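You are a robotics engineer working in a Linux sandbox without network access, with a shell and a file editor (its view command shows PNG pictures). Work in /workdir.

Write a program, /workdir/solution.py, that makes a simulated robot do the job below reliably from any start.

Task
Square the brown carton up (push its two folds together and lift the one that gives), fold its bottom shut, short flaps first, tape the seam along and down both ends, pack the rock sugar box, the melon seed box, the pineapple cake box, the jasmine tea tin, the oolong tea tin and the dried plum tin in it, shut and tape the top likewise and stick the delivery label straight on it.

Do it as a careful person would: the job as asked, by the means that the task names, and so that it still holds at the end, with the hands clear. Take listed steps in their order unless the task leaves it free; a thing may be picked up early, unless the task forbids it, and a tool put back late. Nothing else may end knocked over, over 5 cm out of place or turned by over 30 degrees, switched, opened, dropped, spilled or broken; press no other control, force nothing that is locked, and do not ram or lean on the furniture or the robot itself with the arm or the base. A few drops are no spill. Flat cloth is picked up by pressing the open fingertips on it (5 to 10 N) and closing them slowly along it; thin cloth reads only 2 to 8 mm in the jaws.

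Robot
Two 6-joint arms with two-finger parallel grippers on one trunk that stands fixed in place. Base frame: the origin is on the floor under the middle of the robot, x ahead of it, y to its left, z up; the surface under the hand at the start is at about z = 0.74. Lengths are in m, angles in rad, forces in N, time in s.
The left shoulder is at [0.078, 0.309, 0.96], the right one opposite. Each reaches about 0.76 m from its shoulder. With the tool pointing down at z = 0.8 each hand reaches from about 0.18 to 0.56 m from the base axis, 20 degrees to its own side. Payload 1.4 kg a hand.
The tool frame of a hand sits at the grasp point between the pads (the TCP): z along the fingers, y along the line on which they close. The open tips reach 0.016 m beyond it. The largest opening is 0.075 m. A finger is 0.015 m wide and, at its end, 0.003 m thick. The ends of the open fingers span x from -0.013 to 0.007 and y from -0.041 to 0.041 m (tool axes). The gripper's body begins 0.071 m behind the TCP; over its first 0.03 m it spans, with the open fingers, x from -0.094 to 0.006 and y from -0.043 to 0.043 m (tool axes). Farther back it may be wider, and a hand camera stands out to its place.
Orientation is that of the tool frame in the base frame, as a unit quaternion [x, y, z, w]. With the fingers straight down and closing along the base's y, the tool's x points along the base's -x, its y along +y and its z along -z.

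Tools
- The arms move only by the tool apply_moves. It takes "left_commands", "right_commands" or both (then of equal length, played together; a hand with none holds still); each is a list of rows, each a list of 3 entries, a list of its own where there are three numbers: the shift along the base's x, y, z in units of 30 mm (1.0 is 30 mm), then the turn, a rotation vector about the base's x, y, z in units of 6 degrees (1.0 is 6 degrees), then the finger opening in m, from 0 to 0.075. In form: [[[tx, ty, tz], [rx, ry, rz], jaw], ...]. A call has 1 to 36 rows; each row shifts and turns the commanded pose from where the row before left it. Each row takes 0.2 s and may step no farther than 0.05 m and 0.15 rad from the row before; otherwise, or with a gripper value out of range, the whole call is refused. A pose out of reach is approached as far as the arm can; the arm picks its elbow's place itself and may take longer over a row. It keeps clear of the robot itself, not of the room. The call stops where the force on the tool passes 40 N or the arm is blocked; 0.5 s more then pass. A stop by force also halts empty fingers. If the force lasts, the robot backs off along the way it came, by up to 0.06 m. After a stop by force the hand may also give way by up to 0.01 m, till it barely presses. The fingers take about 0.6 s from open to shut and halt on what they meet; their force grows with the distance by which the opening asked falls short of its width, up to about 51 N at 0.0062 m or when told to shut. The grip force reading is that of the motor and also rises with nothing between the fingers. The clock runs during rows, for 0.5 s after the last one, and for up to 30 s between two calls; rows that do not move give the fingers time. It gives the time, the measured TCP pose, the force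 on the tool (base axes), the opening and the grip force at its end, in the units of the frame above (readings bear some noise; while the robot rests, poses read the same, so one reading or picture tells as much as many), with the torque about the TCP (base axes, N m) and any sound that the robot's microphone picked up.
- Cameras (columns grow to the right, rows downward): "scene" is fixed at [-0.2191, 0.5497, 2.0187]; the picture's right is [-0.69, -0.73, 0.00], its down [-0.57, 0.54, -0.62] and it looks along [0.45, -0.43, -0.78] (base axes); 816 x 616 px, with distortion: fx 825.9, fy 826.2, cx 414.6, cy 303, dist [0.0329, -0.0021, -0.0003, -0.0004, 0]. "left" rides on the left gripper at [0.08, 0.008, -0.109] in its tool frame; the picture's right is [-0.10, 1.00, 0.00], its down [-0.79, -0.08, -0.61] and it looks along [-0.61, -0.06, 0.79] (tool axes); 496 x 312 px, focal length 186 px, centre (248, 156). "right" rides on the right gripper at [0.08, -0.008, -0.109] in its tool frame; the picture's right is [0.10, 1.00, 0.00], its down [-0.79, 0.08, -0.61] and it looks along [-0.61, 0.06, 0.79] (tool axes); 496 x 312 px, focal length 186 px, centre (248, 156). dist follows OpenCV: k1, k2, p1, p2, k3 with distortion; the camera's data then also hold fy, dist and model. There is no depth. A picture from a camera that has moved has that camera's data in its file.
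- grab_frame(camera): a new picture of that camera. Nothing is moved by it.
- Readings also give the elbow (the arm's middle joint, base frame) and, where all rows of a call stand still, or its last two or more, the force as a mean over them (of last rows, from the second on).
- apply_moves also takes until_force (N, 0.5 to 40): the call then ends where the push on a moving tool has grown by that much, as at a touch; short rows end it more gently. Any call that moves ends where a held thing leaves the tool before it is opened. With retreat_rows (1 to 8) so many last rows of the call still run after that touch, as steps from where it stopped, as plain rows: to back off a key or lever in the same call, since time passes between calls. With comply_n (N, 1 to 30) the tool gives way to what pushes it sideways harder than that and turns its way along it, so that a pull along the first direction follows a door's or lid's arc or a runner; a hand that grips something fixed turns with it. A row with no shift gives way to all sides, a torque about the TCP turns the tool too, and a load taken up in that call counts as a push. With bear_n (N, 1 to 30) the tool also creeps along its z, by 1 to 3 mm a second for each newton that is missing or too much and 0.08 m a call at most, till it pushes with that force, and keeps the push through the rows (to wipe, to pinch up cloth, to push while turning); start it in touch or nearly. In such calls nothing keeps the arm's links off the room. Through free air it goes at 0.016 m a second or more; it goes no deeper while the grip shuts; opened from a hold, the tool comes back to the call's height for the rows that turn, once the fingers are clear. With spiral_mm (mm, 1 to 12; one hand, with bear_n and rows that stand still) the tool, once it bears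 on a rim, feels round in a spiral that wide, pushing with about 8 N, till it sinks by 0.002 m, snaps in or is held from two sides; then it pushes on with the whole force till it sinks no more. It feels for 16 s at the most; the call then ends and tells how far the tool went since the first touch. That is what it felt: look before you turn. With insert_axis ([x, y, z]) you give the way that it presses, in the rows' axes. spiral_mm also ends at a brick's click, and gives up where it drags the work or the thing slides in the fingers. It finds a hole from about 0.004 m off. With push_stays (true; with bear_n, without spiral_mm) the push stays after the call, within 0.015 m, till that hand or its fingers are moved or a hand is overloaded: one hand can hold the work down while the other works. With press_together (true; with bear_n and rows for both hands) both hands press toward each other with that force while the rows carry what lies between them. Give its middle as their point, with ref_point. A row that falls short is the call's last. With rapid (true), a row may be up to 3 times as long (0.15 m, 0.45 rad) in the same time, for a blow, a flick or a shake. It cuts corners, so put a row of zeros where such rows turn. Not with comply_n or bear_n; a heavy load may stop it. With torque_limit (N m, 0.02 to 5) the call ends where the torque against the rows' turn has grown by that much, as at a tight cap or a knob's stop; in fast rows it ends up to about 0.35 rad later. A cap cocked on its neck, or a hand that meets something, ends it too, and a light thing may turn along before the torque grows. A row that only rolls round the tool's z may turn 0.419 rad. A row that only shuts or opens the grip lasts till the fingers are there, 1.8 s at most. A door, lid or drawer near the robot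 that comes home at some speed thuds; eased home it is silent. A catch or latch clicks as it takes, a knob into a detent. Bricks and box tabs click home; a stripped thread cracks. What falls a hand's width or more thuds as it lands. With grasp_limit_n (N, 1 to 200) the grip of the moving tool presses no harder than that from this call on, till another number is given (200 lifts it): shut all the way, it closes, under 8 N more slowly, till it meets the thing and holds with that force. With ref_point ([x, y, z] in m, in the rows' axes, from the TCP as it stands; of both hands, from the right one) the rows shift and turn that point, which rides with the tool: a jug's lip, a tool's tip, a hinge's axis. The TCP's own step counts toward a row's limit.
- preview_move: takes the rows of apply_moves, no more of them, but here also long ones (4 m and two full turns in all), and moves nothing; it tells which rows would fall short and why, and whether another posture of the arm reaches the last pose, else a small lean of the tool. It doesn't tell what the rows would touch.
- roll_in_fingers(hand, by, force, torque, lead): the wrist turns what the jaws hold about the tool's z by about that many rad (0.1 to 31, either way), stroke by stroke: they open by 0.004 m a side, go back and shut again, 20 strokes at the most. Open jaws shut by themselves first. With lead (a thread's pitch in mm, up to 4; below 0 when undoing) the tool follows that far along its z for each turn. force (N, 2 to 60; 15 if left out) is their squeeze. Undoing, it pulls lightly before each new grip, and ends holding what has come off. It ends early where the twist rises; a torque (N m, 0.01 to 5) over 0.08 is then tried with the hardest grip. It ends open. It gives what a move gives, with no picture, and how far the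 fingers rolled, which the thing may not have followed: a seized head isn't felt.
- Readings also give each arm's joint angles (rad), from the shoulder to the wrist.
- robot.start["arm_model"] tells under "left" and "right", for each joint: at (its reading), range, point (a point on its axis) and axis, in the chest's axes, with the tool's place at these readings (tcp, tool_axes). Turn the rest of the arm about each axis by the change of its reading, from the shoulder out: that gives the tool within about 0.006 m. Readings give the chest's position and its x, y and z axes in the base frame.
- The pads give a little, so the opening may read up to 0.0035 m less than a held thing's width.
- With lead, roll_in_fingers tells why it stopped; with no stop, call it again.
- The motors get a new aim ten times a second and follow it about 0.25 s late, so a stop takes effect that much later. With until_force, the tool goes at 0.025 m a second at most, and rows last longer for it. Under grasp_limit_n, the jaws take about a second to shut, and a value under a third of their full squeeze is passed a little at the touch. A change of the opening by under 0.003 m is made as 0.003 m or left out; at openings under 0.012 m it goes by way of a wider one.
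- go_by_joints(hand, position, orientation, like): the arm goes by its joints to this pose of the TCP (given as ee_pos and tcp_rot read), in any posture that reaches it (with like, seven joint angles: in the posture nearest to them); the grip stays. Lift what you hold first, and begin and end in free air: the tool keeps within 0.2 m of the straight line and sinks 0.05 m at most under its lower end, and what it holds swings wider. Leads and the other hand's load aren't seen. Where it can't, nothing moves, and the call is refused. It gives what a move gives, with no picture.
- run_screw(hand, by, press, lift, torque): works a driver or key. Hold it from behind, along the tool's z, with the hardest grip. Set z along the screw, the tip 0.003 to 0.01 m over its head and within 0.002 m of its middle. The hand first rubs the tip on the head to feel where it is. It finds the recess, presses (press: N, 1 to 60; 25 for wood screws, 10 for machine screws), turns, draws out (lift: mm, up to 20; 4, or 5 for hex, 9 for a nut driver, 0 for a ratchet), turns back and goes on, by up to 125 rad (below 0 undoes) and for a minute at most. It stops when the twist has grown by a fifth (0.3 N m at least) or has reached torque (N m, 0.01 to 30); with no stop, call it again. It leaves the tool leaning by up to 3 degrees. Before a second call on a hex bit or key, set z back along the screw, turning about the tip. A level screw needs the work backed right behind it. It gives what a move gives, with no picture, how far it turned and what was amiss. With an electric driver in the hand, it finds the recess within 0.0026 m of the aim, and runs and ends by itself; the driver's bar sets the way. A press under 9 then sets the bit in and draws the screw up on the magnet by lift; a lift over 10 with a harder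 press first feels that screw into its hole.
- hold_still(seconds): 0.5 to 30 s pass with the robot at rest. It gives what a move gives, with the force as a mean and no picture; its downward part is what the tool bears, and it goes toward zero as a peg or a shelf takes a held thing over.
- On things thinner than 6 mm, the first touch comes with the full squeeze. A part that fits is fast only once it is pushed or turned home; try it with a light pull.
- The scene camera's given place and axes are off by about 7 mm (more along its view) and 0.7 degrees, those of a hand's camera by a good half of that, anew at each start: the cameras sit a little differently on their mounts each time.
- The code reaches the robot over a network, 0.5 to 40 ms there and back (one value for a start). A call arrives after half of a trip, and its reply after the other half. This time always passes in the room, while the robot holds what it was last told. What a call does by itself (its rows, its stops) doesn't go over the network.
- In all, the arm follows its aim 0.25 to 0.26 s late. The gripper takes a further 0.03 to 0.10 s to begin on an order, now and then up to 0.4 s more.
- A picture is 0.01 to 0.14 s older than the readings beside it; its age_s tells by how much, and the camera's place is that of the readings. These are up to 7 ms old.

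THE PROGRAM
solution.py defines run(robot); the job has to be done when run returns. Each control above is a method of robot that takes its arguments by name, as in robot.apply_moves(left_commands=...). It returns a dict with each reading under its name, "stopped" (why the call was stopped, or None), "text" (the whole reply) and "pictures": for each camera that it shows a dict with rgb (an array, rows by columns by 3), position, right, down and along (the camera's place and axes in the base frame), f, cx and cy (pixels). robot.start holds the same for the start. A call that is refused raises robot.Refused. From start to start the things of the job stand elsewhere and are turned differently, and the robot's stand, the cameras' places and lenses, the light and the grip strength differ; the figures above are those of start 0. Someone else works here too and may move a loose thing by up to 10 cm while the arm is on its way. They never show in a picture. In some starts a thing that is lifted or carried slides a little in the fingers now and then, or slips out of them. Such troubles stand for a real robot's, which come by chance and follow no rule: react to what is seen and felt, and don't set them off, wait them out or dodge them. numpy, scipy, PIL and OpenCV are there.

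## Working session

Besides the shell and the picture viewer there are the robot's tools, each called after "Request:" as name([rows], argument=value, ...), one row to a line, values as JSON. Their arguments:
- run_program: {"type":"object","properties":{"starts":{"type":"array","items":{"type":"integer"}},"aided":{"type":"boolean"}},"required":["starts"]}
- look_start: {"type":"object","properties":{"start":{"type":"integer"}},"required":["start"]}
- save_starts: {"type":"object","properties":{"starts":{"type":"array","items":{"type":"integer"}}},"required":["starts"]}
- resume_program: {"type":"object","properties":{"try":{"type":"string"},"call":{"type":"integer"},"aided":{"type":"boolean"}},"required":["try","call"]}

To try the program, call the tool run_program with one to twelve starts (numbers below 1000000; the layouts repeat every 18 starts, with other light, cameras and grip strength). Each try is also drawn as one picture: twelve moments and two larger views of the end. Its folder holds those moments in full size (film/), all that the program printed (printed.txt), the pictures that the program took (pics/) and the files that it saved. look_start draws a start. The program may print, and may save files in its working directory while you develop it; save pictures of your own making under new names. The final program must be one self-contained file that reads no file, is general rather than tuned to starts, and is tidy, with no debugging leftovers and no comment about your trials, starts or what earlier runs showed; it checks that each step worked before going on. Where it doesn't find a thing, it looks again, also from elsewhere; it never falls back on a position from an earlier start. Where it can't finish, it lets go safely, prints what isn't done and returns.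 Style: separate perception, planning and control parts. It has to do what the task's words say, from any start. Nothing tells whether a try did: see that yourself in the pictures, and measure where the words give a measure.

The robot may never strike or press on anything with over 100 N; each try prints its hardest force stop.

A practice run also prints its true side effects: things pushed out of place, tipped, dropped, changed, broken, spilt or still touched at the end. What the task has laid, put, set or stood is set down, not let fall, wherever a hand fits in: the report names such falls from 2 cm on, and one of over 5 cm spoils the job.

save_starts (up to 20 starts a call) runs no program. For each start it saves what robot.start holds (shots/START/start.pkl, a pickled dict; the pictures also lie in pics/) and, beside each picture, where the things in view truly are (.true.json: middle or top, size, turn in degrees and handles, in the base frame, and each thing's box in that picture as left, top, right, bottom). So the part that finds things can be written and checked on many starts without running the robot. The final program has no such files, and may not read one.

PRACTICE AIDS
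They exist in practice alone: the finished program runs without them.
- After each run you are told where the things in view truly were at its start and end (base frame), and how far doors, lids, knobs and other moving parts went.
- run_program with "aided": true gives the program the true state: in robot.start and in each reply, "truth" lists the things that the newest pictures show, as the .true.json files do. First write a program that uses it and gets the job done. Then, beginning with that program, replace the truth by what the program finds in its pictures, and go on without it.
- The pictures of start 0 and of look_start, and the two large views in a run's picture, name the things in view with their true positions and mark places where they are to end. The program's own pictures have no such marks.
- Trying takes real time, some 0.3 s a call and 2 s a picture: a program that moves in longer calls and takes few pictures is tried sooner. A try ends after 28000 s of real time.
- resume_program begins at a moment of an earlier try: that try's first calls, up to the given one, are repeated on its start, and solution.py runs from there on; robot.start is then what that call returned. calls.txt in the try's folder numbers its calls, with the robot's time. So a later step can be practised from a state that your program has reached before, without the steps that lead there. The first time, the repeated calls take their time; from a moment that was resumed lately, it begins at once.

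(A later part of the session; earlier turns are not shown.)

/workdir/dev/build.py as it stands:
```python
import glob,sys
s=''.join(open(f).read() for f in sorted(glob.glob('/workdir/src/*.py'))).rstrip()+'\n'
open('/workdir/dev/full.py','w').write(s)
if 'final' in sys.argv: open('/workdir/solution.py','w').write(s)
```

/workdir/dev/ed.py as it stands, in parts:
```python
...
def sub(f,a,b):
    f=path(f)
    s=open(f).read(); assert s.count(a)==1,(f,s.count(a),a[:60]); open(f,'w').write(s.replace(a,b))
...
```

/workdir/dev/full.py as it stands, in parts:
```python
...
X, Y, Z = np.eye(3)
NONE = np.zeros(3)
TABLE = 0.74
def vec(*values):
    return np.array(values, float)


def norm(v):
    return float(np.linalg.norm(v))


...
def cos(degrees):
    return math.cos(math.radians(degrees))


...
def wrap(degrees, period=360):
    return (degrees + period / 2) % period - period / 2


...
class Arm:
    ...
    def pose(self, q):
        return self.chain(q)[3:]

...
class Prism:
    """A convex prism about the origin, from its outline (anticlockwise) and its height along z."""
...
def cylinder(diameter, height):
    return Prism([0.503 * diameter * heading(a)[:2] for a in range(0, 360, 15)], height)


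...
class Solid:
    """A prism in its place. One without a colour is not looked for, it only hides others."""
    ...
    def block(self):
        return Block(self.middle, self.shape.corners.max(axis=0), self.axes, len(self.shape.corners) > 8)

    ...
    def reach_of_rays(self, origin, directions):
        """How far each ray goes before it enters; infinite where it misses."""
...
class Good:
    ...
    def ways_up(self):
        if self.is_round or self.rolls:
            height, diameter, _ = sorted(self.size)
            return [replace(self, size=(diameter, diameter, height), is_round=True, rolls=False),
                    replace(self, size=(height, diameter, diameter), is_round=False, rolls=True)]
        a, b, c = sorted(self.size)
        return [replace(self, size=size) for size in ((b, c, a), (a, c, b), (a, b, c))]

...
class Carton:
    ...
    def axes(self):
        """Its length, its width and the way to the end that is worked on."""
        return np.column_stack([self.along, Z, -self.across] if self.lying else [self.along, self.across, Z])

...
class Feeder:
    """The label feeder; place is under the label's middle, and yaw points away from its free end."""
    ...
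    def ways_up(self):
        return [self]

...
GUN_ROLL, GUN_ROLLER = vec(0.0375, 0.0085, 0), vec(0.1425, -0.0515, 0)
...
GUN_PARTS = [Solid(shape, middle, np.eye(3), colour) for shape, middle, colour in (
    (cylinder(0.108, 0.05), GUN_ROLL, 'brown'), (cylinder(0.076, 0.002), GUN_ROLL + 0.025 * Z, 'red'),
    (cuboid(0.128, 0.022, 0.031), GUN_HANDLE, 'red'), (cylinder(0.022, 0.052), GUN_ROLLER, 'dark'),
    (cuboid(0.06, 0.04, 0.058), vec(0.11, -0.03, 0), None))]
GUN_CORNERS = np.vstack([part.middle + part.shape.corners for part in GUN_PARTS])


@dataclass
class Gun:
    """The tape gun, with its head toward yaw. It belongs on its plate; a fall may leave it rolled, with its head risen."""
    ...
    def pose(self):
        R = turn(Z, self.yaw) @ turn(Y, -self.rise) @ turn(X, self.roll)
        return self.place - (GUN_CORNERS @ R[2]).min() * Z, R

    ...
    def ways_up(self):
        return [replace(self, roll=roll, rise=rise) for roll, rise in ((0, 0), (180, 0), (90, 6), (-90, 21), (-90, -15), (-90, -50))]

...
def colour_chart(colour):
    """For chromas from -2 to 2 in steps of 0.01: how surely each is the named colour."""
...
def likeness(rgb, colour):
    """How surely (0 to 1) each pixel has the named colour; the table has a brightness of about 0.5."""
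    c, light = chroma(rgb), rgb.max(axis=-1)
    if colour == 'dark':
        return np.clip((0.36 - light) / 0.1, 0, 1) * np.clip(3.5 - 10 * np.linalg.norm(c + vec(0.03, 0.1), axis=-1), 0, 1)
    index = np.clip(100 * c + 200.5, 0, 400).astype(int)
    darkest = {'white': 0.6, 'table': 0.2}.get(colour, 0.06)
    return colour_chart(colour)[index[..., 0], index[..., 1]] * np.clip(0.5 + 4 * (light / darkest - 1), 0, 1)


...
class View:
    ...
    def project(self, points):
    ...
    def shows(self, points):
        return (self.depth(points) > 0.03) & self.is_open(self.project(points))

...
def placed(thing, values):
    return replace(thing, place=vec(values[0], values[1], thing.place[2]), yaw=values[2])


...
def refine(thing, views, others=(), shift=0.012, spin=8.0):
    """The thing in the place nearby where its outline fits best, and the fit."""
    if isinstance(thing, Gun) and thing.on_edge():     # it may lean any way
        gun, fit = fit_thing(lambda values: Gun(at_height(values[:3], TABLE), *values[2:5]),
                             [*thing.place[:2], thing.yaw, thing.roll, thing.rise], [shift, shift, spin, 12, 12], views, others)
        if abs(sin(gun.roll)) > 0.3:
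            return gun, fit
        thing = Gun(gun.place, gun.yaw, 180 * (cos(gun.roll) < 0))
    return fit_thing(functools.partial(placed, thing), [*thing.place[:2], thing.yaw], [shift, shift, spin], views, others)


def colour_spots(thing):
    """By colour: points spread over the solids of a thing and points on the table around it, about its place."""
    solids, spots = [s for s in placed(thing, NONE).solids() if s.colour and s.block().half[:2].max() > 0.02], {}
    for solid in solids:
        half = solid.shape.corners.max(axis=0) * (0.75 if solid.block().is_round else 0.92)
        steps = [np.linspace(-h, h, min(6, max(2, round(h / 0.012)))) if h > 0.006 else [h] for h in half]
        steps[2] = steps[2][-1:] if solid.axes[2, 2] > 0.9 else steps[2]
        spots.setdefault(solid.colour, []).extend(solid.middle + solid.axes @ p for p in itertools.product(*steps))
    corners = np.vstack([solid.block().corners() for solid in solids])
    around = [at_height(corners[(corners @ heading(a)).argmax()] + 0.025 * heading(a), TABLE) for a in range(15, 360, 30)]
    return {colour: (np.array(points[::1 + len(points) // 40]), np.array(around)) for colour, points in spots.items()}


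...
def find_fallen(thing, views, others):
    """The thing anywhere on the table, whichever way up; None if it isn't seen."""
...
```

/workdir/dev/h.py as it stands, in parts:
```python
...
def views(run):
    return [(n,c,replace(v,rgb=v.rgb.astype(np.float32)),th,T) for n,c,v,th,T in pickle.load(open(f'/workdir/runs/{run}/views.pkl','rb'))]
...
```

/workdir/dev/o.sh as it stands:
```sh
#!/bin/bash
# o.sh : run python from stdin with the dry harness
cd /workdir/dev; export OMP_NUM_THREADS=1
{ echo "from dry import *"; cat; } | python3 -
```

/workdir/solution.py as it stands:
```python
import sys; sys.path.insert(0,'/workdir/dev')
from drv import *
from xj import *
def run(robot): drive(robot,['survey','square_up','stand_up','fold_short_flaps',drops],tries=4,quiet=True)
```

```bash
cd /workdir && cat src/h_work.py src/h_work2.py
```

```text
# ======================================================================================
# The job: looking and getting about
# ======================================================================================

MIDDLE = vec(0.39, -0.14, TABLE)        # where both hands work well on the carton
NAMES = ['carton', 'gun', 'feeder'] + [good.name for good in GOODS]
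BEFORE_LOOKING = [standing_block(vec(0.5, -0.1), (0.9, 1.6, 0.09)), standing_block(vec(0.9, -0.3), (0.5, 1.2, 0.33)),
                  standing_block(vec(0.6, -0.9), (0.9, 0.5, 0.17))]


class Workplace:
    """The robot with what it knows of the things around it."""

    def __init__(self, robot):
        self.arms = Arms(robot)
        self.eyes = Eyes(self.arms)
        self.things, self.packed = {}, []
        self.shapes = []        # those that the carton has gone through since it was last seen
        self.table, self.fixtures, self.gun_home = None, BEFORE_LOOKING, None
        scene = View.of(robot.start['pictures'][SCENE])
        self.scene_camera = scene.position
        self.parked = {hand: parking_posture(self.arms.arm[hand], scene, self.fixtures) for hand in SIDE}

    @property
    def carton(self):
        return self.things['carton']

    def others(self, *names):
        return [thing for name, thing in self.things.items() if name not in names]

    def space(self, hand, *without, extra=(), alone=False):
        """What a hand has to keep clear of, leaving out the named things."""
        return Space(self.arms.arm[hand], blocks_of([*self.others(*without), *extra]) + self.fixtures,
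                     None if alone else self.arms.balls(OTHER[hand]), self.arms.load[hand])

    def travel_to(self, hand, q, jaw, *without):
        """Go to a posture by a free way; a load is carried low and slowly."""
        def go(speed):
            task = (self.space(hand, *without), self.arms.joints(hand), q, jaw)
            self.arms.by_joints(hand, self.arms.load[hand] and low_way(*task) or plan_travel(*task), jaw, speed)

        try:
            go(0.12 if self.arms.load[hand] else 0.22)
        except FellShort:
            go(0.1)

    def travel(self, hand, waypoint, *without):
        self.travel_to(hand, self.arms.arm[hand].joints(waypoint.p, waypoint.R)[0], waypoint.jaw, *without)

    def park(self, *hands):
        for hand in hands or SIDE:
            if norm(self.arms.joints(hand) - self.parked[hand]) > 0.15:
                self.travel_to(hand, self.parked[hand], self.arms.command[hand][2])

    def planner(self, name='carton', *without):
        """A planner for work on the named thing that begins with the arms parked."""
        return Planner(self.arms.arm, self.parked, self.arms.load,
                       blocks_of(self.others(name, *without)) + self.fixtures, self.table)

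    def perform(self, legs, name='carton'):
        """Go through the legs of a manoeuvre, checking after each that the hands did as planned."""
        arms, felt = self.arms, dict.fromkeys(SIDE, 0.0)
        for leg in legs:
            if leg.after and name == 'carton':
                self.shapes += [self.carton, *passing(self.carton, leg.after)]
            chains = {hand: [w.shifted(felt[hand] * Z) for w in chain] for hand, chain in leg.chains.items()}
            ends = {hand: chain[-1] for hand, chain in chains.items()}
            try:
                if leg.speed:
                    arms.follow(leg.speed, leg.rows, **chains)
            except (FellShort, Blocked) as trouble:
                if isinstance(trouble, Blocked) and any(norm(arms.pose(hand)[0] - w.p) > 0.012 for hand, w in ends.items()):
                    raise
                arms.follow(leg.speed, 4, **{hand: [replace(w, force=0.8 * w.force)] for hand, w in ends.items()})
            if leg.exact or leg.level:
                arms.settle(ends, leg.level)
            for hand, waypoint in ends.items():
                if not leg.speed:
                    self.travel(hand, waypoint)
                if norm(arms.pose(hand)[0] - waypoint.p) > leg.slack:
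                    raise Trouble(f'the {hand} hand is not where it should be')
                if leg.width and not leg.width[0] < arms.width(hand) < leg.width[1]:
                    raise Slipped(f'the {hand} hand does not hold what it should')
                if leg.feels:
                    p, R = arms.pose(hand)
                    felt[hand] += (p + R @ waypoint.R.T @ (waypoint.point - waypoint.p) - waypoint.point)[2]
            if leg.sound and not arms.heard(leg.sound):
                raise Trouble('the tape does not come off the roll')
            if leg.opens and self.lies_flat():
                raise Trouble('the carton has not given')
            if leg.hold:
                arms.wait(leg.hold)
            if leg.after:
                self.things[name] = leg.after

    def manoeuvre(self, options, what, name='carton', floor=0.0):
        legs, _ = self.planner(name).choose(options, self.things[name], floor)
        if legs is None:
            raise NoRoom(f'no way to {what}')
        self.perform(legs, name)

    def inspect(self, *guesses, looks=1):
        """See how the carton stands: as believed or as one of the guesses. Both hands must be free."""
        carton, others, views = self.things['carton'], self.others('carton'), []
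        target = carton.hull().middle
        for hand in (RIGHT, LEFT):
            self.park(OTHER[hand])
            q = watching(self.space(hand), target, self.scene_camera, self.arms.joints(hand))
            self.travel_to(hand, self.parked[hand] if q is None else q, OPEN)
            views += [self.eyes.look(hand), self.eyes.look(SCENE)]
            found = find_carton([carton, *guesses], views, others) if len(views) >= 2 * looks else None
            if found is not None:
                self.things['carton'], self.shapes = found, []
                self.park(hand)
                return found
        raise Trouble('the carton is not to be seen as it should be')

    def lies_flat(self):
        """Whether the carton is seen to lie flat, from where the cameras are."""
        views = [self.eyes.look(SCENE), self.eyes.look(RIGHT)]
        return isinstance(find_carton([self.carton, self.carton.flattened()], views, self.others('carton')), FlatCarton)

    def shoot_from(self, hand, q):
        self.travel_to(hand, q, OPEN)
        return self.eyes.shoot(hand)

    def find(self, name, hand, from_here=False, fallen=False):
        """Find a thing anew with a free hand's camera and the scene camera, and failing that from elsewhere."""
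        thing, others, views = self.things[name], self.others(name), []
        target = thing.place + 0.03 * Z
        first = None if from_here else watching(self.space(hand), target, self.scene_camera, self.arms.joints(hand))
        for turn_of_looking in range(4):
            if turn_of_looking:
                self.park(hand)
                hand = OTHER[hand] if self.arms.load[OTHER[hand]] is None else hand
                views.append(self.eyes.look(SCENE))
                first = next(reversed(varied_viewpoints(self.space(hand), [target] * turn_of_looking)), None)
            if first is not None:
                self.travel_to(hand, first, OPEN)
            views += [self.eyes.look(hand)] + [self.eyes.look(SCENE) for _ in range(not turn_of_looking)]
            found = None if fallen else find_again(thing, views, others)
            found = found or (fallen or turn_of_looking) and find_fallen(thing, views, others)
            if found:
                self.things[name] = found
                return found
        raise Trouble(f'the {name} is not to be seen')

    def views_of(self, spots, facing=Z):
        """Views of spots on a face, one after the other: the scene camera's, then those of the free hands."""
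        self.park()
        yield self.eyes.look(SCENE)
        options = facing_viewpoints({hand: self.space(hand) for hand in SIDE}, spots, facing, self.others())
        for hand, q in options[:1] + options[len(options) // 3:][:1]:
            self.travel_to(hand, q, OPEN)
            view = self.eyes.look(hand)
            self.park(hand)
            yield view

    def is_there(self, good):
        """Whether the top of a good, or the label, shows its colour where it is believed to be."""
        spots = good.top_spots()
        shares = (colour_share(view, spots, good.colour, self.others()) for view in self.views_of(spots))
        return any(share is not None and share > 0.25 for share in shares)

    def refresh(self):
        """Notice, in a picture of the whole table, which things have been moved."""
        view = self.eyes.look(SCENE)
        for name, thing in list(self.things.items()):
            outline = Outline(view, thing.solids() + hiding(self.others(name)), 3)
            if name != 'carton' and len(outline.pixels) > 10 and outline.share() < SURE:
                self.things[name] = find_again(thing, [view], self.others(name)) or thing
                if self.things[name] is thing:
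                    with contextlib.suppress(Trouble):
                        self.find(name, LEFT if thing.place[1] > 0 else RIGHT)
                    self.park()

    def draw_back(self, hand):
        """Stop pushing, and draw the hand with what it holds back from whatever it is at."""
        arms = self.arms
        arms.relax(hand)
        for _ in range(2):
            space, here = self.space(hand), arms.here(hand)
            if space.clearance(arms.joints(hand), arms.width(hand)) < 0.02:
                ways = [[here.shifted(t * way) for t in (0.3, 0.6, 1)] for up in (0.07, 0.12, 0.2, 0.03)
                        for way in (up * Z, up * Z - 0.04 * here.R[:, 2], -up * here.R[:, 2])]
                with contextlib.suppress(Trouble):
                    return arms.go(hand, *max(ways, key=lambda way: sum(min(0.3, merit(space, [w], True)) for w in way)),
                                   speed=0.06)

    def back_off(self, hand):
        """Let go, and draw the hand back."""
        arms = self.arms
        arms.load[hand] = None
        if arms.command[hand][2] == 0 and arms.width(hand) > 0.001:
            arms.go(hand, arms.here(hand, jaw=min(OPEN, arms.width(hand) + 0.02)), speed=0.03, rows=6)
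        self.draw_back(hand)
        arms.limit_grip(hand)

    def attempt(self, step, *arguments, tries=5):
        """Do a step; after trouble, draw back, look again and go on from what is seen."""
        for left in reversed(range(tries)):
            try:
                if left < tries - 1:
                    self.recover()
                return step(*arguments)
            except (Trouble, ValueError) as trouble:        # the latter from a fit that has nothing to go on
                if not left:
                    raise
                print(f'Trying again: {trouble}.')

    def free_hands(self):
        for hand in SIDE:
            self.back_off(hand)

    def recover(self):
        self.arms.relax(*SIDE)
        self.free_hands()
        self.park()
        if self.things:
            self.refresh()
            self.inspect(*self.shapes, looks=2 if self.shapes else 1)

    def survey(self):
        """Find all the things, and learn how the arms and cameras truly stand."""
        self.park()
        shots = [self.eyes.shoot(SCENE)]
        views = [shots[0].view]
        known = find_on_table(views, {})
        if 'carton' not in known:
            raise Trouble('the carton is not to be seen')
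        carton = known['carton'].place
        goods = np.mean([known[g.name].place for g in GOODS if g.name in known] + [carton + vec(0.05, 0.33, 0)], axis=0)
        gun = known['gun'].place if 'gun' in known else carton + vec(0.04, -0.33, 0)
        feeder = known['feeder'].place if 'feeder' in known else carton + vec(0.22, 0.1, 0)
        between = (goods + carton) / 2
        targets = {LEFT: [goods, between, goods - 0.1 * X, (goods + feeder) / 2, between, goods + 0.1 * X, between, carton] + [goods] * 2,
                   RIGHT: [gun, (gun + carton) / 2, gun, (feeder + carton) / 2, carton] + [between, goods, between] * 2}
        for hand in SIDE:
            shots += [self.shoot_from(hand, q) for q in varied_viewpoints(self.space(hand), targets[hand])]
            self.park(hand)
        for _ in range(2):
            calibration, known, agreed = calibrate(shots, known, views[0])
            views = [calibration.view(shot) for shot in shots]
            known = find_on_table(views, confirmed(known, views))
        if min(agreed[hand] for hand in SIDE) < 4 or not agreed[SCENE]:
            raise Trouble('the cameras do not agree with each other')
        missing = [name for name in NAMES if name not in known]
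        if missing:
            raise Trouble('not to be seen: ' + ', '.join(missing))
        self.eyes.adopt(calibration)
        self.things, self.table = known, TableMap(views, known.values())
        self.fixtures = self.table.blocks()
        touches = [*self.touch_table(LEFT, goods, MIDDLE, between), *self.touch_table(RIGHT, between, MIDDLE, gun)]
        calibration, self.things, _ = calibrate(shots, known, views[0], touches)
        self.eyes.adopt(calibration)
        self.gun_home = self.things['gun']

    def touch_table(self, hand, *targets):
        """Bear on the table near each target; yields the hand with its joint readings there."""
        for touch in table_touches(self.space(hand), self.table, targets):
            above = touch.shifted(0.05 * Z, force=NONE)
            self.travel(hand, above)
            with contextlib.suppress(Trouble):
                self.perform([move(hand, above.shifted(-0.04 * Z), touch.shifted(-0.004 * Z), rows=4)])
                yield hand, self.arms.joints(hand)
            self.arms.go(hand, above.shifted(-0.045 * Z), above, rows=2)
        self.park(hand)


# ======================================================================================
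# The job: carrying goods
# ======================================================================================

GOOD_GRIP = 12      # newtons


class Carrying(Workplace):
    def loose_goods(self):
        return [self.things[good.name] for good in GOODS if good.name in self.things]

    def free_spots(self, good, near, gap):
        spots = np.array([[x, y, TABLE] for x in np.arange(0.26, 0.65, 0.015) for y in np.arange(-0.15, 0.3, 0.015)])
        room = np.min([block.distance(spots + 0.02 * Z) for block in blocks_of(self.others(good.name)) + self.fixtures], axis=0)
        return sorted(spots[(room > gap) & (self.table.room_at(spots) > 0.038)], key=lambda spot: norm(spot - near))

    def take(self, carry):
        arms, hand, good = self.arms, carry.hand, carry.good
        above, grasp = carry.taking
        width = (width_across(good, grasp) - 0.006, width_across(good, grasp) + 0.004)
        self.perform([move(hand, grasp.shifted(0.02 * Z), exact=True), move(hand, grasp, speed=0.05, exact=True, slack=0.008)])
        arms.limit_grip(hand, GOOD_GRIP)
        if not width[0] < arms.grip(hand, 0) < width[1]:
            raise Trouble(f'the {good.name} is not between the fingers, which are {arms.width(hand):.3f} m apart')
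        arms.load[hand] = held(good, grasp)
        self.perform([move(hand, replace(grasp, jaw=0).shifted(0.012 * Z), replace(above, jaw=0), rows=3, width=width)])
        return width

    def carry(self, carry):
        """Take a good and set it down; if its way is blocked, put it back."""
        arms, hand, name = self.arms, carry.hand, carry.good.name
        width = self.take(carry)
        del self.things[name]
        try:
            self.perform([reach(hand, carry.setting[0]),
                          *(move(hand, w, exact=True, width=width, slack=0.012) for w in carry.setting[:-1]),
                          move(hand, carry.setting[-1], speed=0.04, width=width, slack=0.018)])
        except Trouble:
            self.things[name] = carry.good
            if width[0] < arms.width(hand) < width[1]:
                self.draw_back(hand)
                self.travel(hand, replace(carry.taking[0], jaw=0), name)
                arms.go(hand, *(replace(w, jaw=0) for w in carry.taking), speed=0.05)
            raise
        arms.load[hand] = None
        if carry.packs:
            self.packed.append(carry.result)
        else:
            self.things[name] = carry.result
        arms.grip(hand, carry.leaving[0].jaw)
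        arms.go(hand, *carry.leaving[1:], speed=0.06)
        arms.limit_grip(hand)
        if carry.packs and not self.is_there(carry.result):
            self.things[name] = self.packed.pop()
            raise Trouble(f'the {name} is not to be seen in the carton')

    def make_carry(self, plan):
        """Make the carry that plan() gives, if any. A good that is not where it was planned for is planned for anew."""
        for _ in range(4):
            self.park()
            self.refresh()
            carry = plan()
            if carry is None:
                return False
            self.travel(carry.hand, carry.taking[0])
            seen = self.find(carry.good.name, carry.hand, from_here=True)
            seen = replace(seen, yaw=carry.good.yaw + (0 if seen.is_round else wrap(seen.yaw - carry.good.yaw, 180)))
            if norm(seen.place - carry.good.place) < 0.012 and abs(seen.yaw - carry.good.yaw) < 12:
                if norm(self.arms.pose(carry.hand)[0] - carry.taking[0].p) > 0.03:
                    self.park(OTHER[carry.hand])
                    self.travel(carry.hand, carry.taking[0])
                self.carry(replace(carry, good=seen, taking=[riding(w, carry.good, seen) for w in carry.taking]))
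                return True
        raise Trouble('the goods do not stay where they are seen')

    def next_clearing(self):
        for good in sorted(self.loose_goods(), key=lambda good: off_the_work(good.place)):
            if off_the_work(good.place) < 0:
                spaces = {hand: self.space(hand, good.name) for hand in SIDE}
                carry = clearing(spaces, good, self.free_spots(good, vec(0.4, 0.2, TABLE), 0.043))
                if carry:
                    return carry
        return None

    def clear_space(self):
        """Set the goods aside that stand where the carton is to be worked on."""
        for _ in range(2 * len(self.loose_goods())):
            if not self.attempt(self.make_carry, self.next_clearing):
                return
```

```bash
cd /workdir && dev/o.sh <<'E'
ims=[]
for s in (103,104,105,106):
    V=views(f'128_start{s}')
    T=V[-1][4]['red tape gun']; c=np.array(T['centre'])
    print(s,np.round(c,3),T['yaw'],T['tilt'],np.round(T['handles'][0],3),[(n,cam[0]) for n,cam,v,th,TT in V][:24])
    row=[]
    cand=[(norm(v.position-c),v,cam) for n,cam,v,th,TT in V if v.shows(c[None])[0]]
    sc=[x for x in cand if x[2]=='scene'][:1]; hc=sorted([x for x in cand if x[2]!='scene'],key=lambda x:x[0])
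    for d,v,cam in sc+hc[:1]+hc[len(hc)//2:][:1]:
        p=v.project(c[None])[0].astype(int); r=int(0.19*v.focal[0]/d)
        im=np.pad(v.rgb,((300,300),(300,300),(0,0)))[p[1]+300-r:p[1]+300+r,p[0]+300-r:p[0]+300+r]
        row.append(cv2.resize(np.clip(im*255*1.3,0,255).astype(np.uint8),(360,360),interpolation=cv2.INTER_CUBIC))
    while len(row)<3: row.append(row[0]*0)
    ims.append(np.vstack(row))
cv2.imwrite('/workdir/v/a.png',np.hstack(ims)[:,:,::-1])
E
```

```text
103 [ 0.586 -0.495  0.767] 126.0 176 [ 0.626 -0.581  0.761] [(520, 's'), (522, 's'), (524, 'l'), (526, 's'), (528, 'r'), (530, 's'), (532, 'l'), (537, 's'), (539, 'r'), (540, 's'), (542, 's'), (544, 'l'), (546, 's'), (548, 'r'), (551, 'r'), (552, 's'), (555, 'r'), (556, 's'), (558, 's'), (560, 'l'), (562, 's'), (564, 'r'), (566, 's'), (568, 'l')]
104 [ 0.469 -0.393  0.767] 113.0 176 [ 0.489 -0.486  0.761] [(509, 'r'), (511, 's'), (513, 'l'), (518, 's'), (520, 'l'), (521, 's'), (524, 'r'), (525, 's'), (527, 's'), (529, 'l'), (531, 's'), (533, 'r'), (535, 's'), (537, 'l'), (540, 'r'), (541, 's'), (544, 'r'), (545, 's'), (547, 's'), (549, 'l'), (551, 's'), (553, 'r'), (555, 's'), (557, 'l')]
105 [ 0.581 -0.49   0.767] 114.0 176 [ 0.603 -0.582  0.761] [(498, 'l'), (500, 's'), (502, 'r'), (504, 's'), (506, 'l'), (511, 's'), (513, 'r'), (514, 's'), (516, 's'), (518, 'l'), (520, 's'), (522, 'r'), (524, 's'), (526, 'l'), (529, 'r'), (530, 's'), (533, 'r'), (534, 's'), (536, 's'), (538, 'l'), (540, 's'), (542, 'r'), (544, 's'), (546, 'l')]
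106 [ 0.58  -0.484  0.767] 123.0 176 [ 0.617 -0.571  0.761] [(545, 'l'), (547, 's'), (549, 'r'), (551, 's'), (553, 'l'), (558, 's'), (560, 'r'), (561, 's'), (563, 's'), (565, 'l'), (567, 's'), (569, 'r'), (571, 's'), (573, 'l'), (576, 'r'), (577, 's'), (580, 'r'), (581, 's'), (583, 's'), (585, 'l'), (587, 's'), (589, 'r'), (591, 's'), (593, 'l')]
```

View /workdir/v/a.png

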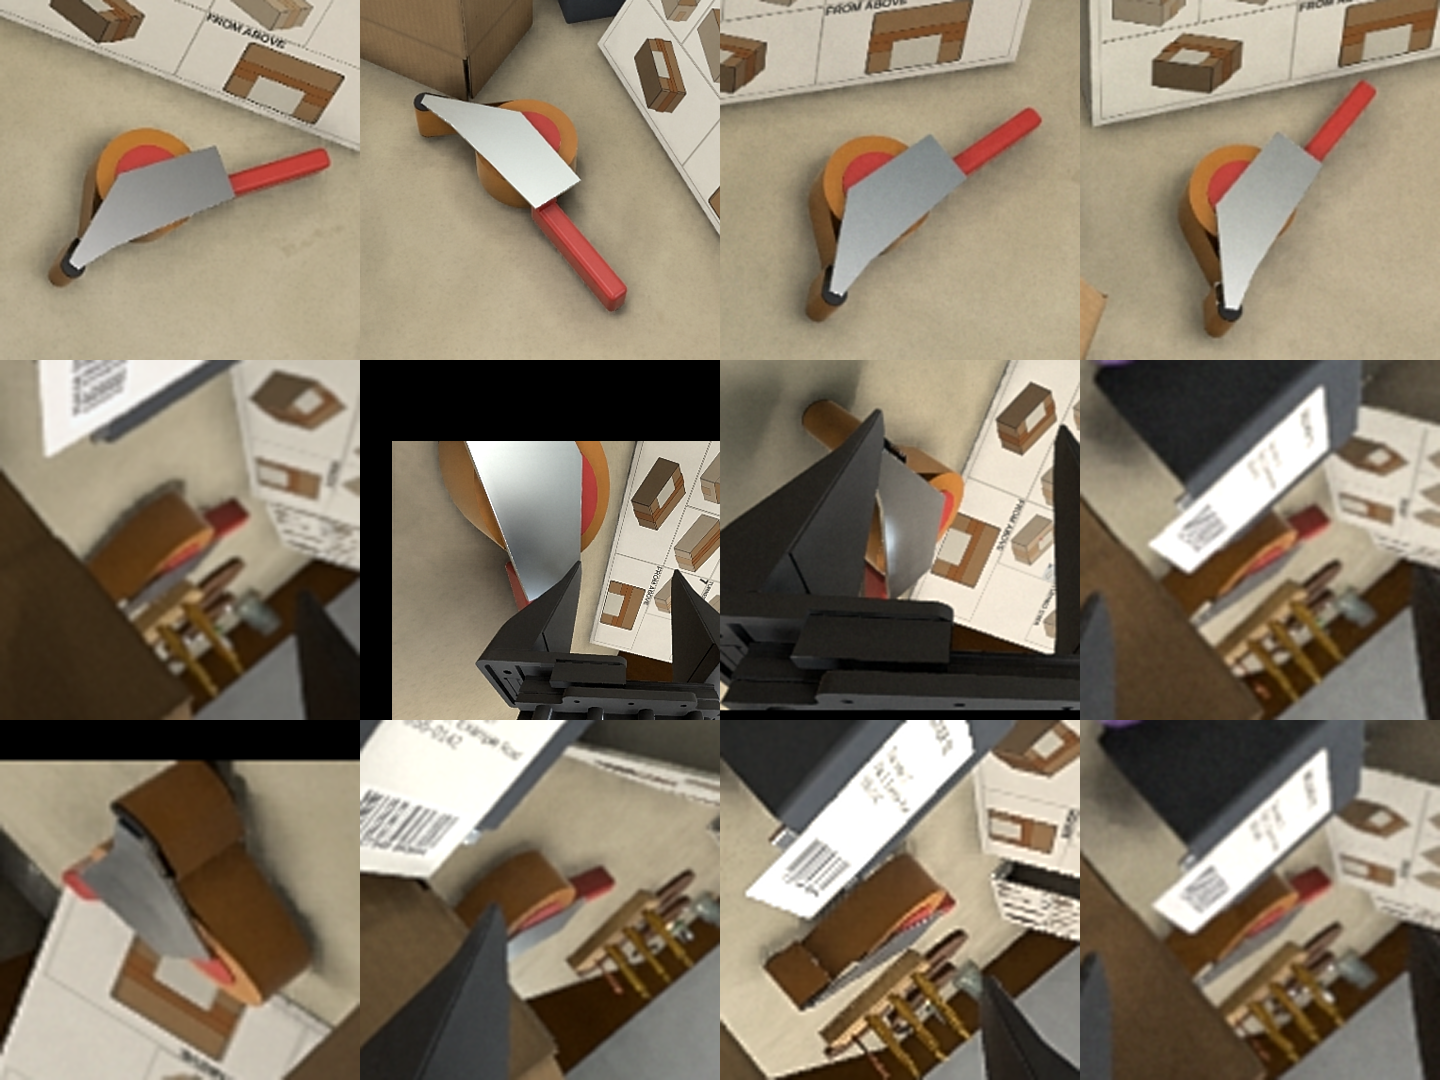

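```bash
cd /workdir/dev && cat > /tmp/e1.py <<'E'
from ed import *
sub('c_things',"len(self.shape.corners) > 8)","len(self.shape.corners) > 20)")
sub('c_things',"""GUN_CORNERS = np""","""GUN_UNDERSIDE = [Solid(cylinder(0.076, 0.002), GUN_ROLL - 0.025 * Z, np.eye(3), 'red'), Solid(
    Prism([(-0.096, -0.0205), (0.089, -0.0395), (0.096, -0.0305), (0.014, 0.0395), (-0.096, 0.0355)], 0.002),
    vec(0.056, -0.0155, -0.0285), np.eye(3), 'steel')]
GUN_CORNERS = np""")
sub('c_things',"((0, 0), (180, 0), (90, 6)","((0, 0), (180, 4), (90, 6)")
sub('c_things',"for part in GUN_PARTS]\n\n","for part in GUN_PARTS + GUN_UNDERSIDE * bool(self.roll)]\n\n")
sub('d_vision',"""    darkest = {'white': 0.6, 'table': 0.2}.get(colour, 0.06)
    return colour_chart(colour)[index[..., 0], index[..., 1]] * np""","""    darkest = {'white': 0.6, 'steel': 0.2, 'table': 0.2}.get(colour, 0.06)
    chart = colour_chart('white' if colour == 'steel' else colour)
    return chart[index[..., 0], index[..., 1]] * np""")
sub('d_wfind',"""        thing = Gun(gun.place, gun.yaw, 180 * (cos(gun.roll) < 0))""","""        thing = gun.ways_up()[int(cos(gun.roll) < 0)]""")
sub('d_wfind',"""    solids, spots = [s for s in placed(thing, NONE).solids() if s.colour and s.block().half[:2].max() > 0.02], {}
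""","""    parts, spots = placed(thing, NONE).solids(), {}
    solids = [s for s in parts if s.colour and s.block().half[:2].max() > 0.02]
""")
sub('d_wfind',"""        spots.setdefault(solid.colour, []).extend(solid.middle + solid.axes @ p for p in itertools.product(*steps))
""","""        for point in solid.middle + np.array(list(itertools.product(*steps))) @ solid.axes.T:
            if min(parts, key=lambda part: part.reach_of_rays(point + Z, -Z[None])[0]).colour == solid.colour:
                spots.setdefault(solid.colour, []).append(point)
""")
E
python3 /tmp/e1.py; cat ed.py; python3 build.py; cd ..; dev/o.sh <<'E'
import time
for g in Gun(TABLE*Z,0).ways_up(): print(g.roll,g.rise,{k:len(v[0]) for k,v in colour_spots(g).items()})
print({k:len(v[0]) for k,v in colour_spots(Feeder(TABLE*Z,0)).items()})
for s in (102,103,104,105,106):
    V=views(f'128_start{s}')
    T=V[-1][4]['red tape gun']; c=np.array(T['centre']); th=V[-1][3]
    oth=[t for n,t in th.items() if n!='gun']
    print(s,np.round(c,3),T['yaw'],T['tilt'])
    sc=[v for n,cam,v,_,_ in V if cam=='scene']; hc=sorted([v for n,cam,v,_,_ in V if cam!='scene'],key=lambda v:norm(v.position-c))
    for vs in ([sc[0]],[sc[1]],[sc[2],hc[0]],[sc[3],hc[1]],[sc[4],hc[3]]):
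        t=time.time(); g=find_fallen(Gun(TABLE*Z,0),vs,oth)
        print('  ',None if g is None else (np.round(g.pose()[0],3),round(wrap(g.yaw)),round(g.roll),round(g.rise),round(refine(g,vs,oth)[1].share,2)),round(time.time()-t,1))
E
```

```text
def path(f): return f if '/' in f else '/workdir/src/'+f+('' if f.endswith('.py') else '.py')
def sub(f,a,b):
    f=path(f)
    s=open(f).read(); assert s.count(a)==1,(f,s.count(a),a[:60]); open(f,'w').write(s.replace(a,b))
def cut(f,a,z,b):
    """replace from the start of a up to the start of z (end of file if z is None)"""
    f=path(f)
    s=open(f).read(); assert s.count(a)==1,(f,s.count(a),a[:60]); i=s.index(a); j=len(s) if z is None else s.index(z,i+1); open(f,'w').write(s[:i]+b+s[j:])
0 0 {'brown': 9, 'red': 14}
180 0 {'brown': 18, 'red': 24}
90 6 {'brown': 18, 'red': 24}
-90 21 {'brown': 18, 'red': 24}
-90 -15 {'brown': 18, 'red': 24}
-90 -50 {'brown': 18, 'red': 24}
{'dark': 20, 'white': 12}
102 [ 0.646 -0.399  0.792] 161.0 90
   (array([ 0.643, -0.401,  0.791]), 162, -86, 19, 0.57) 5.9
   (array([ 0.644, -0.399,  0.79 ]), 161, -92, 20, 0.67) 4.4
   (array([ 0.643, -0.398,  0.791]), 161, -92, 19, 0.73) 7.2
   (array([ 0.643, -0.398,  0.791]), 161, -91, 18, 0.73) 7.4
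   (array([ 0.643, -0.398,  0.791]), 161, -91, 19, 0.74) 7.4
103 [ 0.586 -0.495  0.767] 126.0 176
   None 4.0
   None 3.9
   None 6.5
   None 6.5
   None 6.3
104 [ 0.469 -0.393  0.767] 113.0 176
   None 3.6
   None 3.7
   None 6.3
   None 6.9
   None 7.0
105 [ 0.581 -0.49   0.767] 114.0 176
   None 3.7
   None 3.7
   None 6.5
   None 6.6
   None 6.1
106 [ 0.58  -0.484  0.767] 123.0 176
   None 4.2
   None 4.3
   None 6.9
   None 7.0
   None 6.6Traceback (most recent call last):
  File "/tmp/e1.py", line 1, in <module>
    from ed import *
ModuleNotFoundError: No module named 'ed'
```

```bash
cd /workdir/dev && PYTHONPATH=. python3 /tmp/e1.py; python3 build.py; cd ..; cat > /tmp/t1.py <<'E'
import time
for g in Gun(TABLE*Z,0).ways_up(): print(g.roll,g.rise,{k:len(v[0]) for k,v in colour_spots(g).items()},end='; ')
print({k:len(v[0]) for k,v in colour_spots(Feeder(TABLE*Z,0)).items()})
for s in (102,103,104,105,106):
    V=views(f'128_start{s}')
    T=V[-1][4]['red tape gun']; c=np.array(T['centre']); th=V[-1][3]
    oth=[t for n,t in th.items() if n!='gun']
    print(s,np.round(c,3),T['yaw'],T['tilt'])
    sc=[v for n,cam,v,_,_ in V if cam=='scene']; hc=sorted([v for n,cam,v,_,_ in V if cam!='scene'],key=lambda v:norm(v.position-c))
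    for vs in ([sc[0]],[sc[2],hc[0]],[sc[3],hc[1]],[sc[4],hc[3]]):
        t=time.time(); g=find_fallen(Gun(TABLE*Z,0),vs,oth)
        print('  ',None if g is None else (np.round(g.pose()[0],3),round(wrap(g.yaw)),round(g.roll),round(g.rise),round(refine(g,vs,oth)[1].share,2)),round(time.time()-t,1))
E
dev/o.sh < /tmp/t1.py
```

```text
0 0 {'brown': 8, 'red': 10}; 180 4 {'brown': 6, 'red': 16, 'steel': 9}; 90 6 {'brown': 18, 'red': 24, 'steel': 16}; -90 21 {'brown': 12, 'red': 23, 'steel': 15}; -90 -15 {'brown': 16, 'red': 24, 'steel': 17}; -90 -50 {'brown': 16, 'red': 22, 'steel': 18}; {'dark': 11, 'white': 12}
102 [ 0.646 -0.399  0.792] 161.0 90
   None 6.9
   None 8.4
   None 8.3
   None 8.5
103 [ 0.586 -0.495  0.767] 126.0 176
   None 4.8
   (array([ 0.585, -0.493,  0.766]), 127, 180, 4, 0.69) 7.9
   (array([ 0.585, -0.493,  0.766]), 126, 180, 4, 0.67) 7.9
   (array([ 0.585, -0.494,  0.766]), 126, 180, 4, 0.72) 8.4
104 [ 0.469 -0.393  0.767] 113.0 176
   (array([ 0.469, -0.388,  0.766]), 114, 180, 4, 0.64) 5.0
   (array([ 0.469, -0.391,  0.766]), 114, 180, 4, 0.66) 8.1
   (array([ 0.469, -0.39 ,  0.766]), 114, 180, 4, 0.66) 8.5
   (array([ 0.47 , -0.391,  0.766]), 113, 180, 4, 0.63) 7.9
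105 [ 0.581 -0.49   0.767] 114.0 176
   (array([ 0.579, -0.493,  0.766]), 114, 180, 4, 0.7) 4.9
   (array([ 0.581, -0.493,  0.766]), 115, 180, 4, 0.66) 8.2
   (array([ 0.581, -0.492,  0.766]), 116, 180, 4, 0.73) 8.4
   (array([ 0.578, -0.492,  0.766]), 115, 180, 4, 0.68) 8.0
106 [ 0.58  -0.484  0.767] 123.0 176
   (array([ 0.577, -0.488,  0.766]), 124, 180, 4, 0.74) 4.9
   (array([ 0.578, -0.486,  0.766]), 124, 180, 4, 0.71) 8.5
   (array([ 0.579, -0.484,  0.766]), 126, 180, 4, 0.69) 8.4
   (array([ 0.579, -0.487,  0.766]), 124, 180, 4, 0.69) 7.9
```

```bash
cd /workdir/dev && python3 - <<'E'
from ed import *
sub('d_wfind',"if s.colour and s.block()","if s.colour not in (None, 'steel') and s.block()")
E
python3 build.py; cd ..; sed -i 's/for s in (102,103,104,105,106):/for s in (97,102,103,104,105,106):/; s/V=views(f.128_start{s}.)/V=views(f"{127 if s<100 else 128}_start{s}")/' /tmp/t1.py;  dev/o.sh < /tmp/t1.py
```

```text
0 0 {'brown': 8, 'red': 10}; 180 4 {'brown': 6, 'red': 16}; 90 6 {'brown': 18, 'red': 24}; -90 21 {'brown': 12, 'red': 23}; -90 -15 {'brown': 16, 'red': 24}; -90 -50 {'brown': 16, 'red': 22}; {'dark': 11, 'white': 12}
97 [ 0.57  -0.293  0.827] -175.0 90
   None 5.9
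   None 6.3
   None 5.5
   (array([ 0.564, -0.289,  0.837]), -174, -90, -48, 0.52) 5.6
102 [ 0.646 -0.399  0.792] 161.0 90
   None 3.5
   (array([ 0.643, -0.398,  0.791]), 161, -89, 19, 0.61) 6.4
   (array([ 0.644, -0.398,  0.792]), 162, -93, 19, 0.57) 6.1
   (array([ 0.643, -0.398,  0.792]), 162, -93, 18, 0.56) 6.3
103 [ 0.586 -0.495  0.767] 126.0 176
   None 3.6
   None 6.3
   (array([ 0.585, -0.493,  0.766]), 126, 180, 4, 0.67) 5.9
   (array([ 0.585, -0.494,  0.766]), 126, 180, 4, 0.72) 5.9
104 [ 0.469 -0.393  0.767] 113.0 176
   (array([ 0.469, -0.387,  0.766]), 114, 180, 4, 0.64) 3.6
   (array([ 0.469, -0.391,  0.766]), 114, 180, 4, 0.66) 6.1
   (array([ 0.469, -0.39 ,  0.766]), 114, 180, 4, 0.66) 6.1
   (array([ 0.47 , -0.391,  0.766]), 113, 180, 4, 0.64) 6.2
105 [ 0.581 -0.49   0.767] 114.0 176
   (array([ 0.579, -0.493,  0.766]), 114, 180, 4, 0.7) 3.3
   (array([ 0.58 , -0.493,  0.766]), 115, 180, 4, 0.66) 6.0
   (array([ 0.581, -0.492,  0.766]), 116, 180, 4, 0.73) 5.9
   (array([ 0.578, -0.492,  0.766]), 115, 180, 4, 0.68) 5.2
106 [ 0.58  -0.484  0.767] 123.0 176
   (array([ 0.577, -0.488,  0.766]), 124, 180, 4, 0.74) 3.3
   (array([ 0.578, -0.486,  0.766]), 124, 180, 4, 0.73) 5.6
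   None 6.3
   (array([ 0.579, -0.487,  0.766]), 124, 180, 4, 0.69) 5.7
```

```bash
cd /workdir; ls runs/128_start108; grep -n "cal.pkl" dev/*.py | head; cat src/f3_tape.py | sed -n 95,259p
```

```text
cal.pkl
calls.txt
film
film.png
fold_short_flaps.pkl
log.txt
pics
printed.txt
solution.py
square_up.pkl
stand_up.pkl
survey.pkl
trouble.pkl
views.pkl
dev/cal.py:15:    shots,_,T=pickle.load(open(f'/workdir/runs/{path}/cal.pkl','rb')); t0=time.process_time()
dev/cal3.py:14:    D,th=prep(f'/workdir/runs/051_start{s}/cal.pkl'); solids=[x for t in th for x in t.solids()]
dev/cal4.py:3:    shots,things,touches,T=pickle.load(open(f'/workdir/runs/{run}_start{s}/cal.pkl','rb'))
dev/calall.py:12:multiprocessing.Pool(2).map(one,sorted(glob.glob('/workdir/runs/118*/cal.pkl')),1)
dev/drv.py:38:            pickle.dump(([replace(s,view=replace(s.view,rgb=s.view.rgb.astype(np.float16))) for s in shots],things,touches,w.arms.robot.T),open('cal.pkl','wb'))
    def end_at(g, angle):
        p, R = g.pose()
        head = p + R @ GUN_ROLLER
        return head + turn(heading(g.yaw + 90), angle) @ (g.handle(-0.1) - head) - 0.018 * (1 - cos(angle)) * Z

    def waypoint(point, yaw, pitch, flip):
        pitch -= np.interp(point[2], (TABLE + 0.1, TABLE + 0.3), (0, 10))
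        return Waypoint(point, in_plane(point, yaw, pitch, flip), 0, 1.5 * Z)

    head, angles = gun.place + gun.pose()[1] @ GUN_ROLLER, (0, 15, 30, 45, 60, 75, 90)
    for spin, pitch, flip in itertools.product((180, -180, 135, -135, 90, -90, 45, -45, 0), (75, 60, 90, 45), (0, 180)):
        yaw = gun.yaw + spin
        after = Gun(head - turn(Z, yaw + 180) @ GUN_ROLLER, yaw + 180)
        up = [waypoint(end_at(gun, angle), gun.yaw, pitch, flip) for angle in angles]
        round_ = [waypoint(head + turn(Z, by) @ (up[-1].p - head), gun.yaw + by, pitch, flip)
                  for by in np.linspace(0, spin, 2 + abs(spin) // 23)]
        down = [waypoint(end_at(after, angle), yaw, pitch, flip) for angle in angles[::-1]]
        first, last = (replace(w, jaw=0.05, force=NONE) for w in (up[0], down[-1]))
        yield [*pinch_handle(gun, first),
               move(RIGHT, *up, *round_, *down, speed=0.07, rows=2, after=after, swept=blocks_of([after])),
               move(RIGHT, replace(last, jaw=0), rows=3), release(RIGHT, last), move(RIGHT, last.shifted(0.08 * Z))]


def drawing_gun(gun, goal):
    """Ways to draw the gun over the table, without turning it, by a fingertip that bears on the middle of its roll."""
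    for pitch, swing in itertools.product((62, GRIPPING_PITCH), (0, 25, -25)):
        def at(g, bear=0.0, up=0.0, drag=0.0):
            point = g.solids()[0].middle + (GUN_LEVEL + up) * Z
            return replace(pressing(point, turn(Z, swing) @ outward(RIGHT, point, pitch), 0),
                           force=drag * unit(goal.place - gun.place) - bear * Z)

        yield [reach(RIGHT, at(gun, up=0.07)), move(RIGHT, at(gun, up=0.01), exact=True), move(RIGHT, at(gun, 9), rows=3),
               move(RIGHT, *(at(g, 9, drag=5.5) for g in between(gun, goal)), speed=0.05, rows=2, after=goal),
               move(RIGHT, at(goal, 4), at(goal), at(goal, up=0.07), rows=3)]


def sliding_gun(planner, ways, gun, goal, enough=0.1):
    """The legs of one of the ways from gun to goal, if there is room for it; else None."""
    def room(*places):
        return min(planner.room_for(*blocks_of(places)), *(planner.table.room_at(g.place)[0] - 0.055 for g in places))

    if room(*between(gun, goal)[1:]) < min(enough * 0.02, room(gun)):
        return None
    return planner.choose(ways(gun, goal), gun, enough, max(enough, 0.4))[0]


def gun_toward(planner, gun, goal):
    """The legs that slide the gun to a goal or, from an awkward place, a part of the way."""
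    def by_handle(start):
        stops = [replace(start, place=start.place + share * (goal.place - start.place) + aside * Y,
                         yaw=start.yaw + share * wrap(goal.yaw - start.yaw))
                 for share in (0.7, 0.4) for aside in (0, 0.05, 0.1)]
        return next(filter(None, (sliding_gun(planner, nudging_gun, start, stop) for stop in [moved_to(start, goal), *stops])), None)

    def by_roll():
        stops = [replace(gun, place=vec(x, y, TABLE)) for x in np.arange(0.32, 0.6, 0.04) for y in np.arange(-0.56, -0.3, 0.04)]
        for stop in sorted(stops, key=lambda stop: norm(stop.place - gun.place) + norm(stop.place - goal.place - 0.1 * Y)):
            legs = norm(stop.place - gun.place) > 0.03 and sliding_gun(planner, drawing_gun, gun, stop)
            if legs and by_handle(stop):
                return legs
        raise NoRoom('no way to move the tape gun')

    return by_handle(gun) or by_roll()


def gun_righting(planner, gun, home):
    """The legs that put a fallen gun back on its plate or, failing that, slide it to where that can be done."""
    def righting(place, enough):
        ways = (tipping_gun if gun.on_edge() else flipping_gun)(place)
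        return planner.choose((legs for legs in ways if planner.table.room_at(legs[3].after.place)[0] > 0.08), place, enough)[0]

    places = [replace(gun, place=vec(x, y, TABLE), yaw=gun.yaw + spin) for spin in range(-120, 121, 30)
              for x in np.arange(0.34, 0.55, 0.05) for y in np.arange(-0.52, -0.3, 0.05)]
    places.sort(key=lambda place: norm(place.place - gun.place) + 0.0014 * abs(place.yaw - gun.yaw))
    slides = (sliding_gun(planner, nudging_gun, gun, place) for place in places
              if planner.room_for(*blocks_of([place])) > 0.03 and righting(place, 0.35))
    return righting(gun, 0.05) or next(filter(None, slides), None) or gun_toward(planner, gun, home)


def gun_staging(planner, gun):
    """The nearest place of the gun in which it can be gripped for taping."""
    places = [replace(gun, place=gun.place + vec(x, y, 0), yaw=gun.yaw + spin) for spin in range(0, 91, 10)
              for x in np.arange(-0.12, 0.07, 0.03) for y in np.arange(-0.06, 0.1, 0.03)]
    places.sort(key=lambda place: norm(place.place - gun.place) + 0.002 * (place.yaw - gun.yaw))
    for enough in (0.4, 0.15):
        for place in places:
            if planner.choose(taking_gun(place), place, enough)[0] and (
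                    place is places[0] or sliding_gun(planner, nudging_gun, gun, place, enough)):
                return gun if place is places[0] else place
    raise Trouble('no way to take the tape gun')


ROLLER_END = HALF_LENGTH + BOARD / 2 + ROLLER_RADIUS     # where the roller is when it bears on an end wall


def on_seam(carton, onward=0.0, across=0.0, up=0.0):
    """A point given from the middle of the shut flaps; onward is the way of taping, from right to left."""
    return carton.top() + 0.0008 * Z - onward * carton.along + across * carton.across + up * Z


def roller_at(carton, onward, up, rise, forward=0.0, down=0.0):
    """Waypoint that has the gun's roller in line with the seam, and pushes with it."""
    return TAPING_GRIP.rolling(on_seam(carton, onward, 0, up), -carton.along, rise, -forward * carton.along - down * Z)


def on_flaps(carton, up, push, jaw=0.05, against=0.0):
    """Waypoint that has a left finger over each long flap, and pushes down and against the way of taping."""
    pitch = GRIPPING_PITCH - np.interp(up, [0.02, 0.09], [0, 18])
    return fingertip(on_seam(carton, 0.05, 0, up), aim(carton.yaw, pitch), against * carton.along - push * Z, jaw)


def shutting(carton):
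    """The legs that press both long flaps shut; the fingers stay wide apart while the gap between the flaps is."""
    closing = [(0.005, 0), (0.005, 6)] if carton.is_shut() else [(0.04, 1, OPEN), (0.025, 6, OPEN), (0.015, 9, 0.06)]
    return [reach(LEFT, on_flaps(carton, 0.09, 0, OPEN)), move(LEFT, on_flaps(carton, 0.068, 0, OPEN), rows=3, exact=True),
            move(LEFT, *(on_flaps(carton, *stage) for stage in closing), on_flaps(carton, 0.005, 12), rows=4, slack=0.018,
                 after=carton.with_flaps(**SHUT))]


def taping(carton, sound=None):
    """Ways to lay the tape up the right end, along the top and down the left end, and to cut it.

    The left hand holds the flaps shut and steadies the carton. The soft arm can't keep the roller bearing round an
    edge, so the roller is lifted over each; it feels the height of the top before it goes down the left end.
    """
    def along_top(places, rise, forward=1, down=7):
        return [roller_at(carton, onward, ROLLER_RADIUS, rise, forward, down) for onward in places]

    def at_end(beyond, up, rise, back=0.0):
        return roller_at(carton, ROLLER_END + beyond, up, rise, -back)

    beginning = [
        reach(RIGHT, roller_at(carton, -ROLLER_END - 0.035, -0.045, 100)),
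        move(RIGHT, roller_at(carton, -ROLLER_END - 0.02, -0.05, 100), exact=True),
        *shutting(carton),
        both(*({LEFT: on_flaps(carton, 0.005, 12, against=max(0, push - 2.5)),
                RIGHT: roller_at(carton, -ROLLER_END, up, 100, push)} for up, push in (
            (-0.05, 0), (-0.05, 6), (-0.05, 6), (-0.032, 6), (-0.014, 6), (-0.002, 5), (0.008, 1))), rows=4, sound=sound),
        move(RIGHT, roller_at(carton, -ROLLER_END, 0.026, 95), rows=4, exact=True),
        move(RIGHT, roller_at(carton, -0.1, 0.025, 90), *along_top([-0.1], 85, 0), *along_top((-0.075, -0.05), 80),
             rows=4, sound=sound),
        move(LEFT, on_flaps(carton, 0.007, 0), on_flaps(carton, 0.05, 0).shifted(-0.03 * carton.along), rows=3)]
    for swing, low in itertools.product((48, 36, 60), (30, 38)):
        def aside(push, up=0.0):
            return pressing(on_seam(carton, 0.02, 0.064, up), aim(carton.yaw - min(swing, 48), 42), push)

        def brace(push, up=0.0, against=0.0):
            spot = pressing(on_seam(carton, 0.03, 0.049, up), aim(carton.yaw - swing, GRIPPING_PITCH - 200 * up), push)
            return replace(spot, force=spot.force - against * carton.along)

        stages = [{LEFT: brace(12, 0, 0.4 * push), RIGHT: at_end(0, up, low, push)}
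                  for up, push in ((-0.015, 2.5), (-0.016, 5.8), (-0.029, 5.8), (-0.044, 5.8), (-0.058, 5.8))]
        yield [
            *beginning, move(LEFT, aside(0, 0.04), aside(0), aside(7), rows=4),
            move(RIGHT, *along_top((-0.025, 0, 0.025, 0.05), 75), *along_top([0.07], 62), *along_top([0.082], 45, 0, 6),
                 rows=4, sound=sound, feels=True),
            move(RIGHT, *along_top([0.101], 45, 0.5, 5.5), at_end(-0.016, 0.018, 43), at_end(0.026, 0.022, low),
                 at_end(0.024, -0.016, low), rows=4),
            move(LEFT, aside(0), aside(0, 0.015), brace(0, 0.015), brace(0), brace(12), rows=3),
            both(*stages[:2], rows=4, slack=0.025), both(*stages[2:], rows=4, slack=0.025, sound=sound),
            move(RIGHT, *(at_end(0, -0.058, rise, 4) for rise in (44, 50, 55, 60)), rows=4),
            both({LEFT: brace(12), RIGHT: at_end(0.025, -0.052, 52)}, rows=4),
            move(LEFT, brace(0), brace(0, 0.04).shifted(0.025 * carton.across), rows=3)]
```

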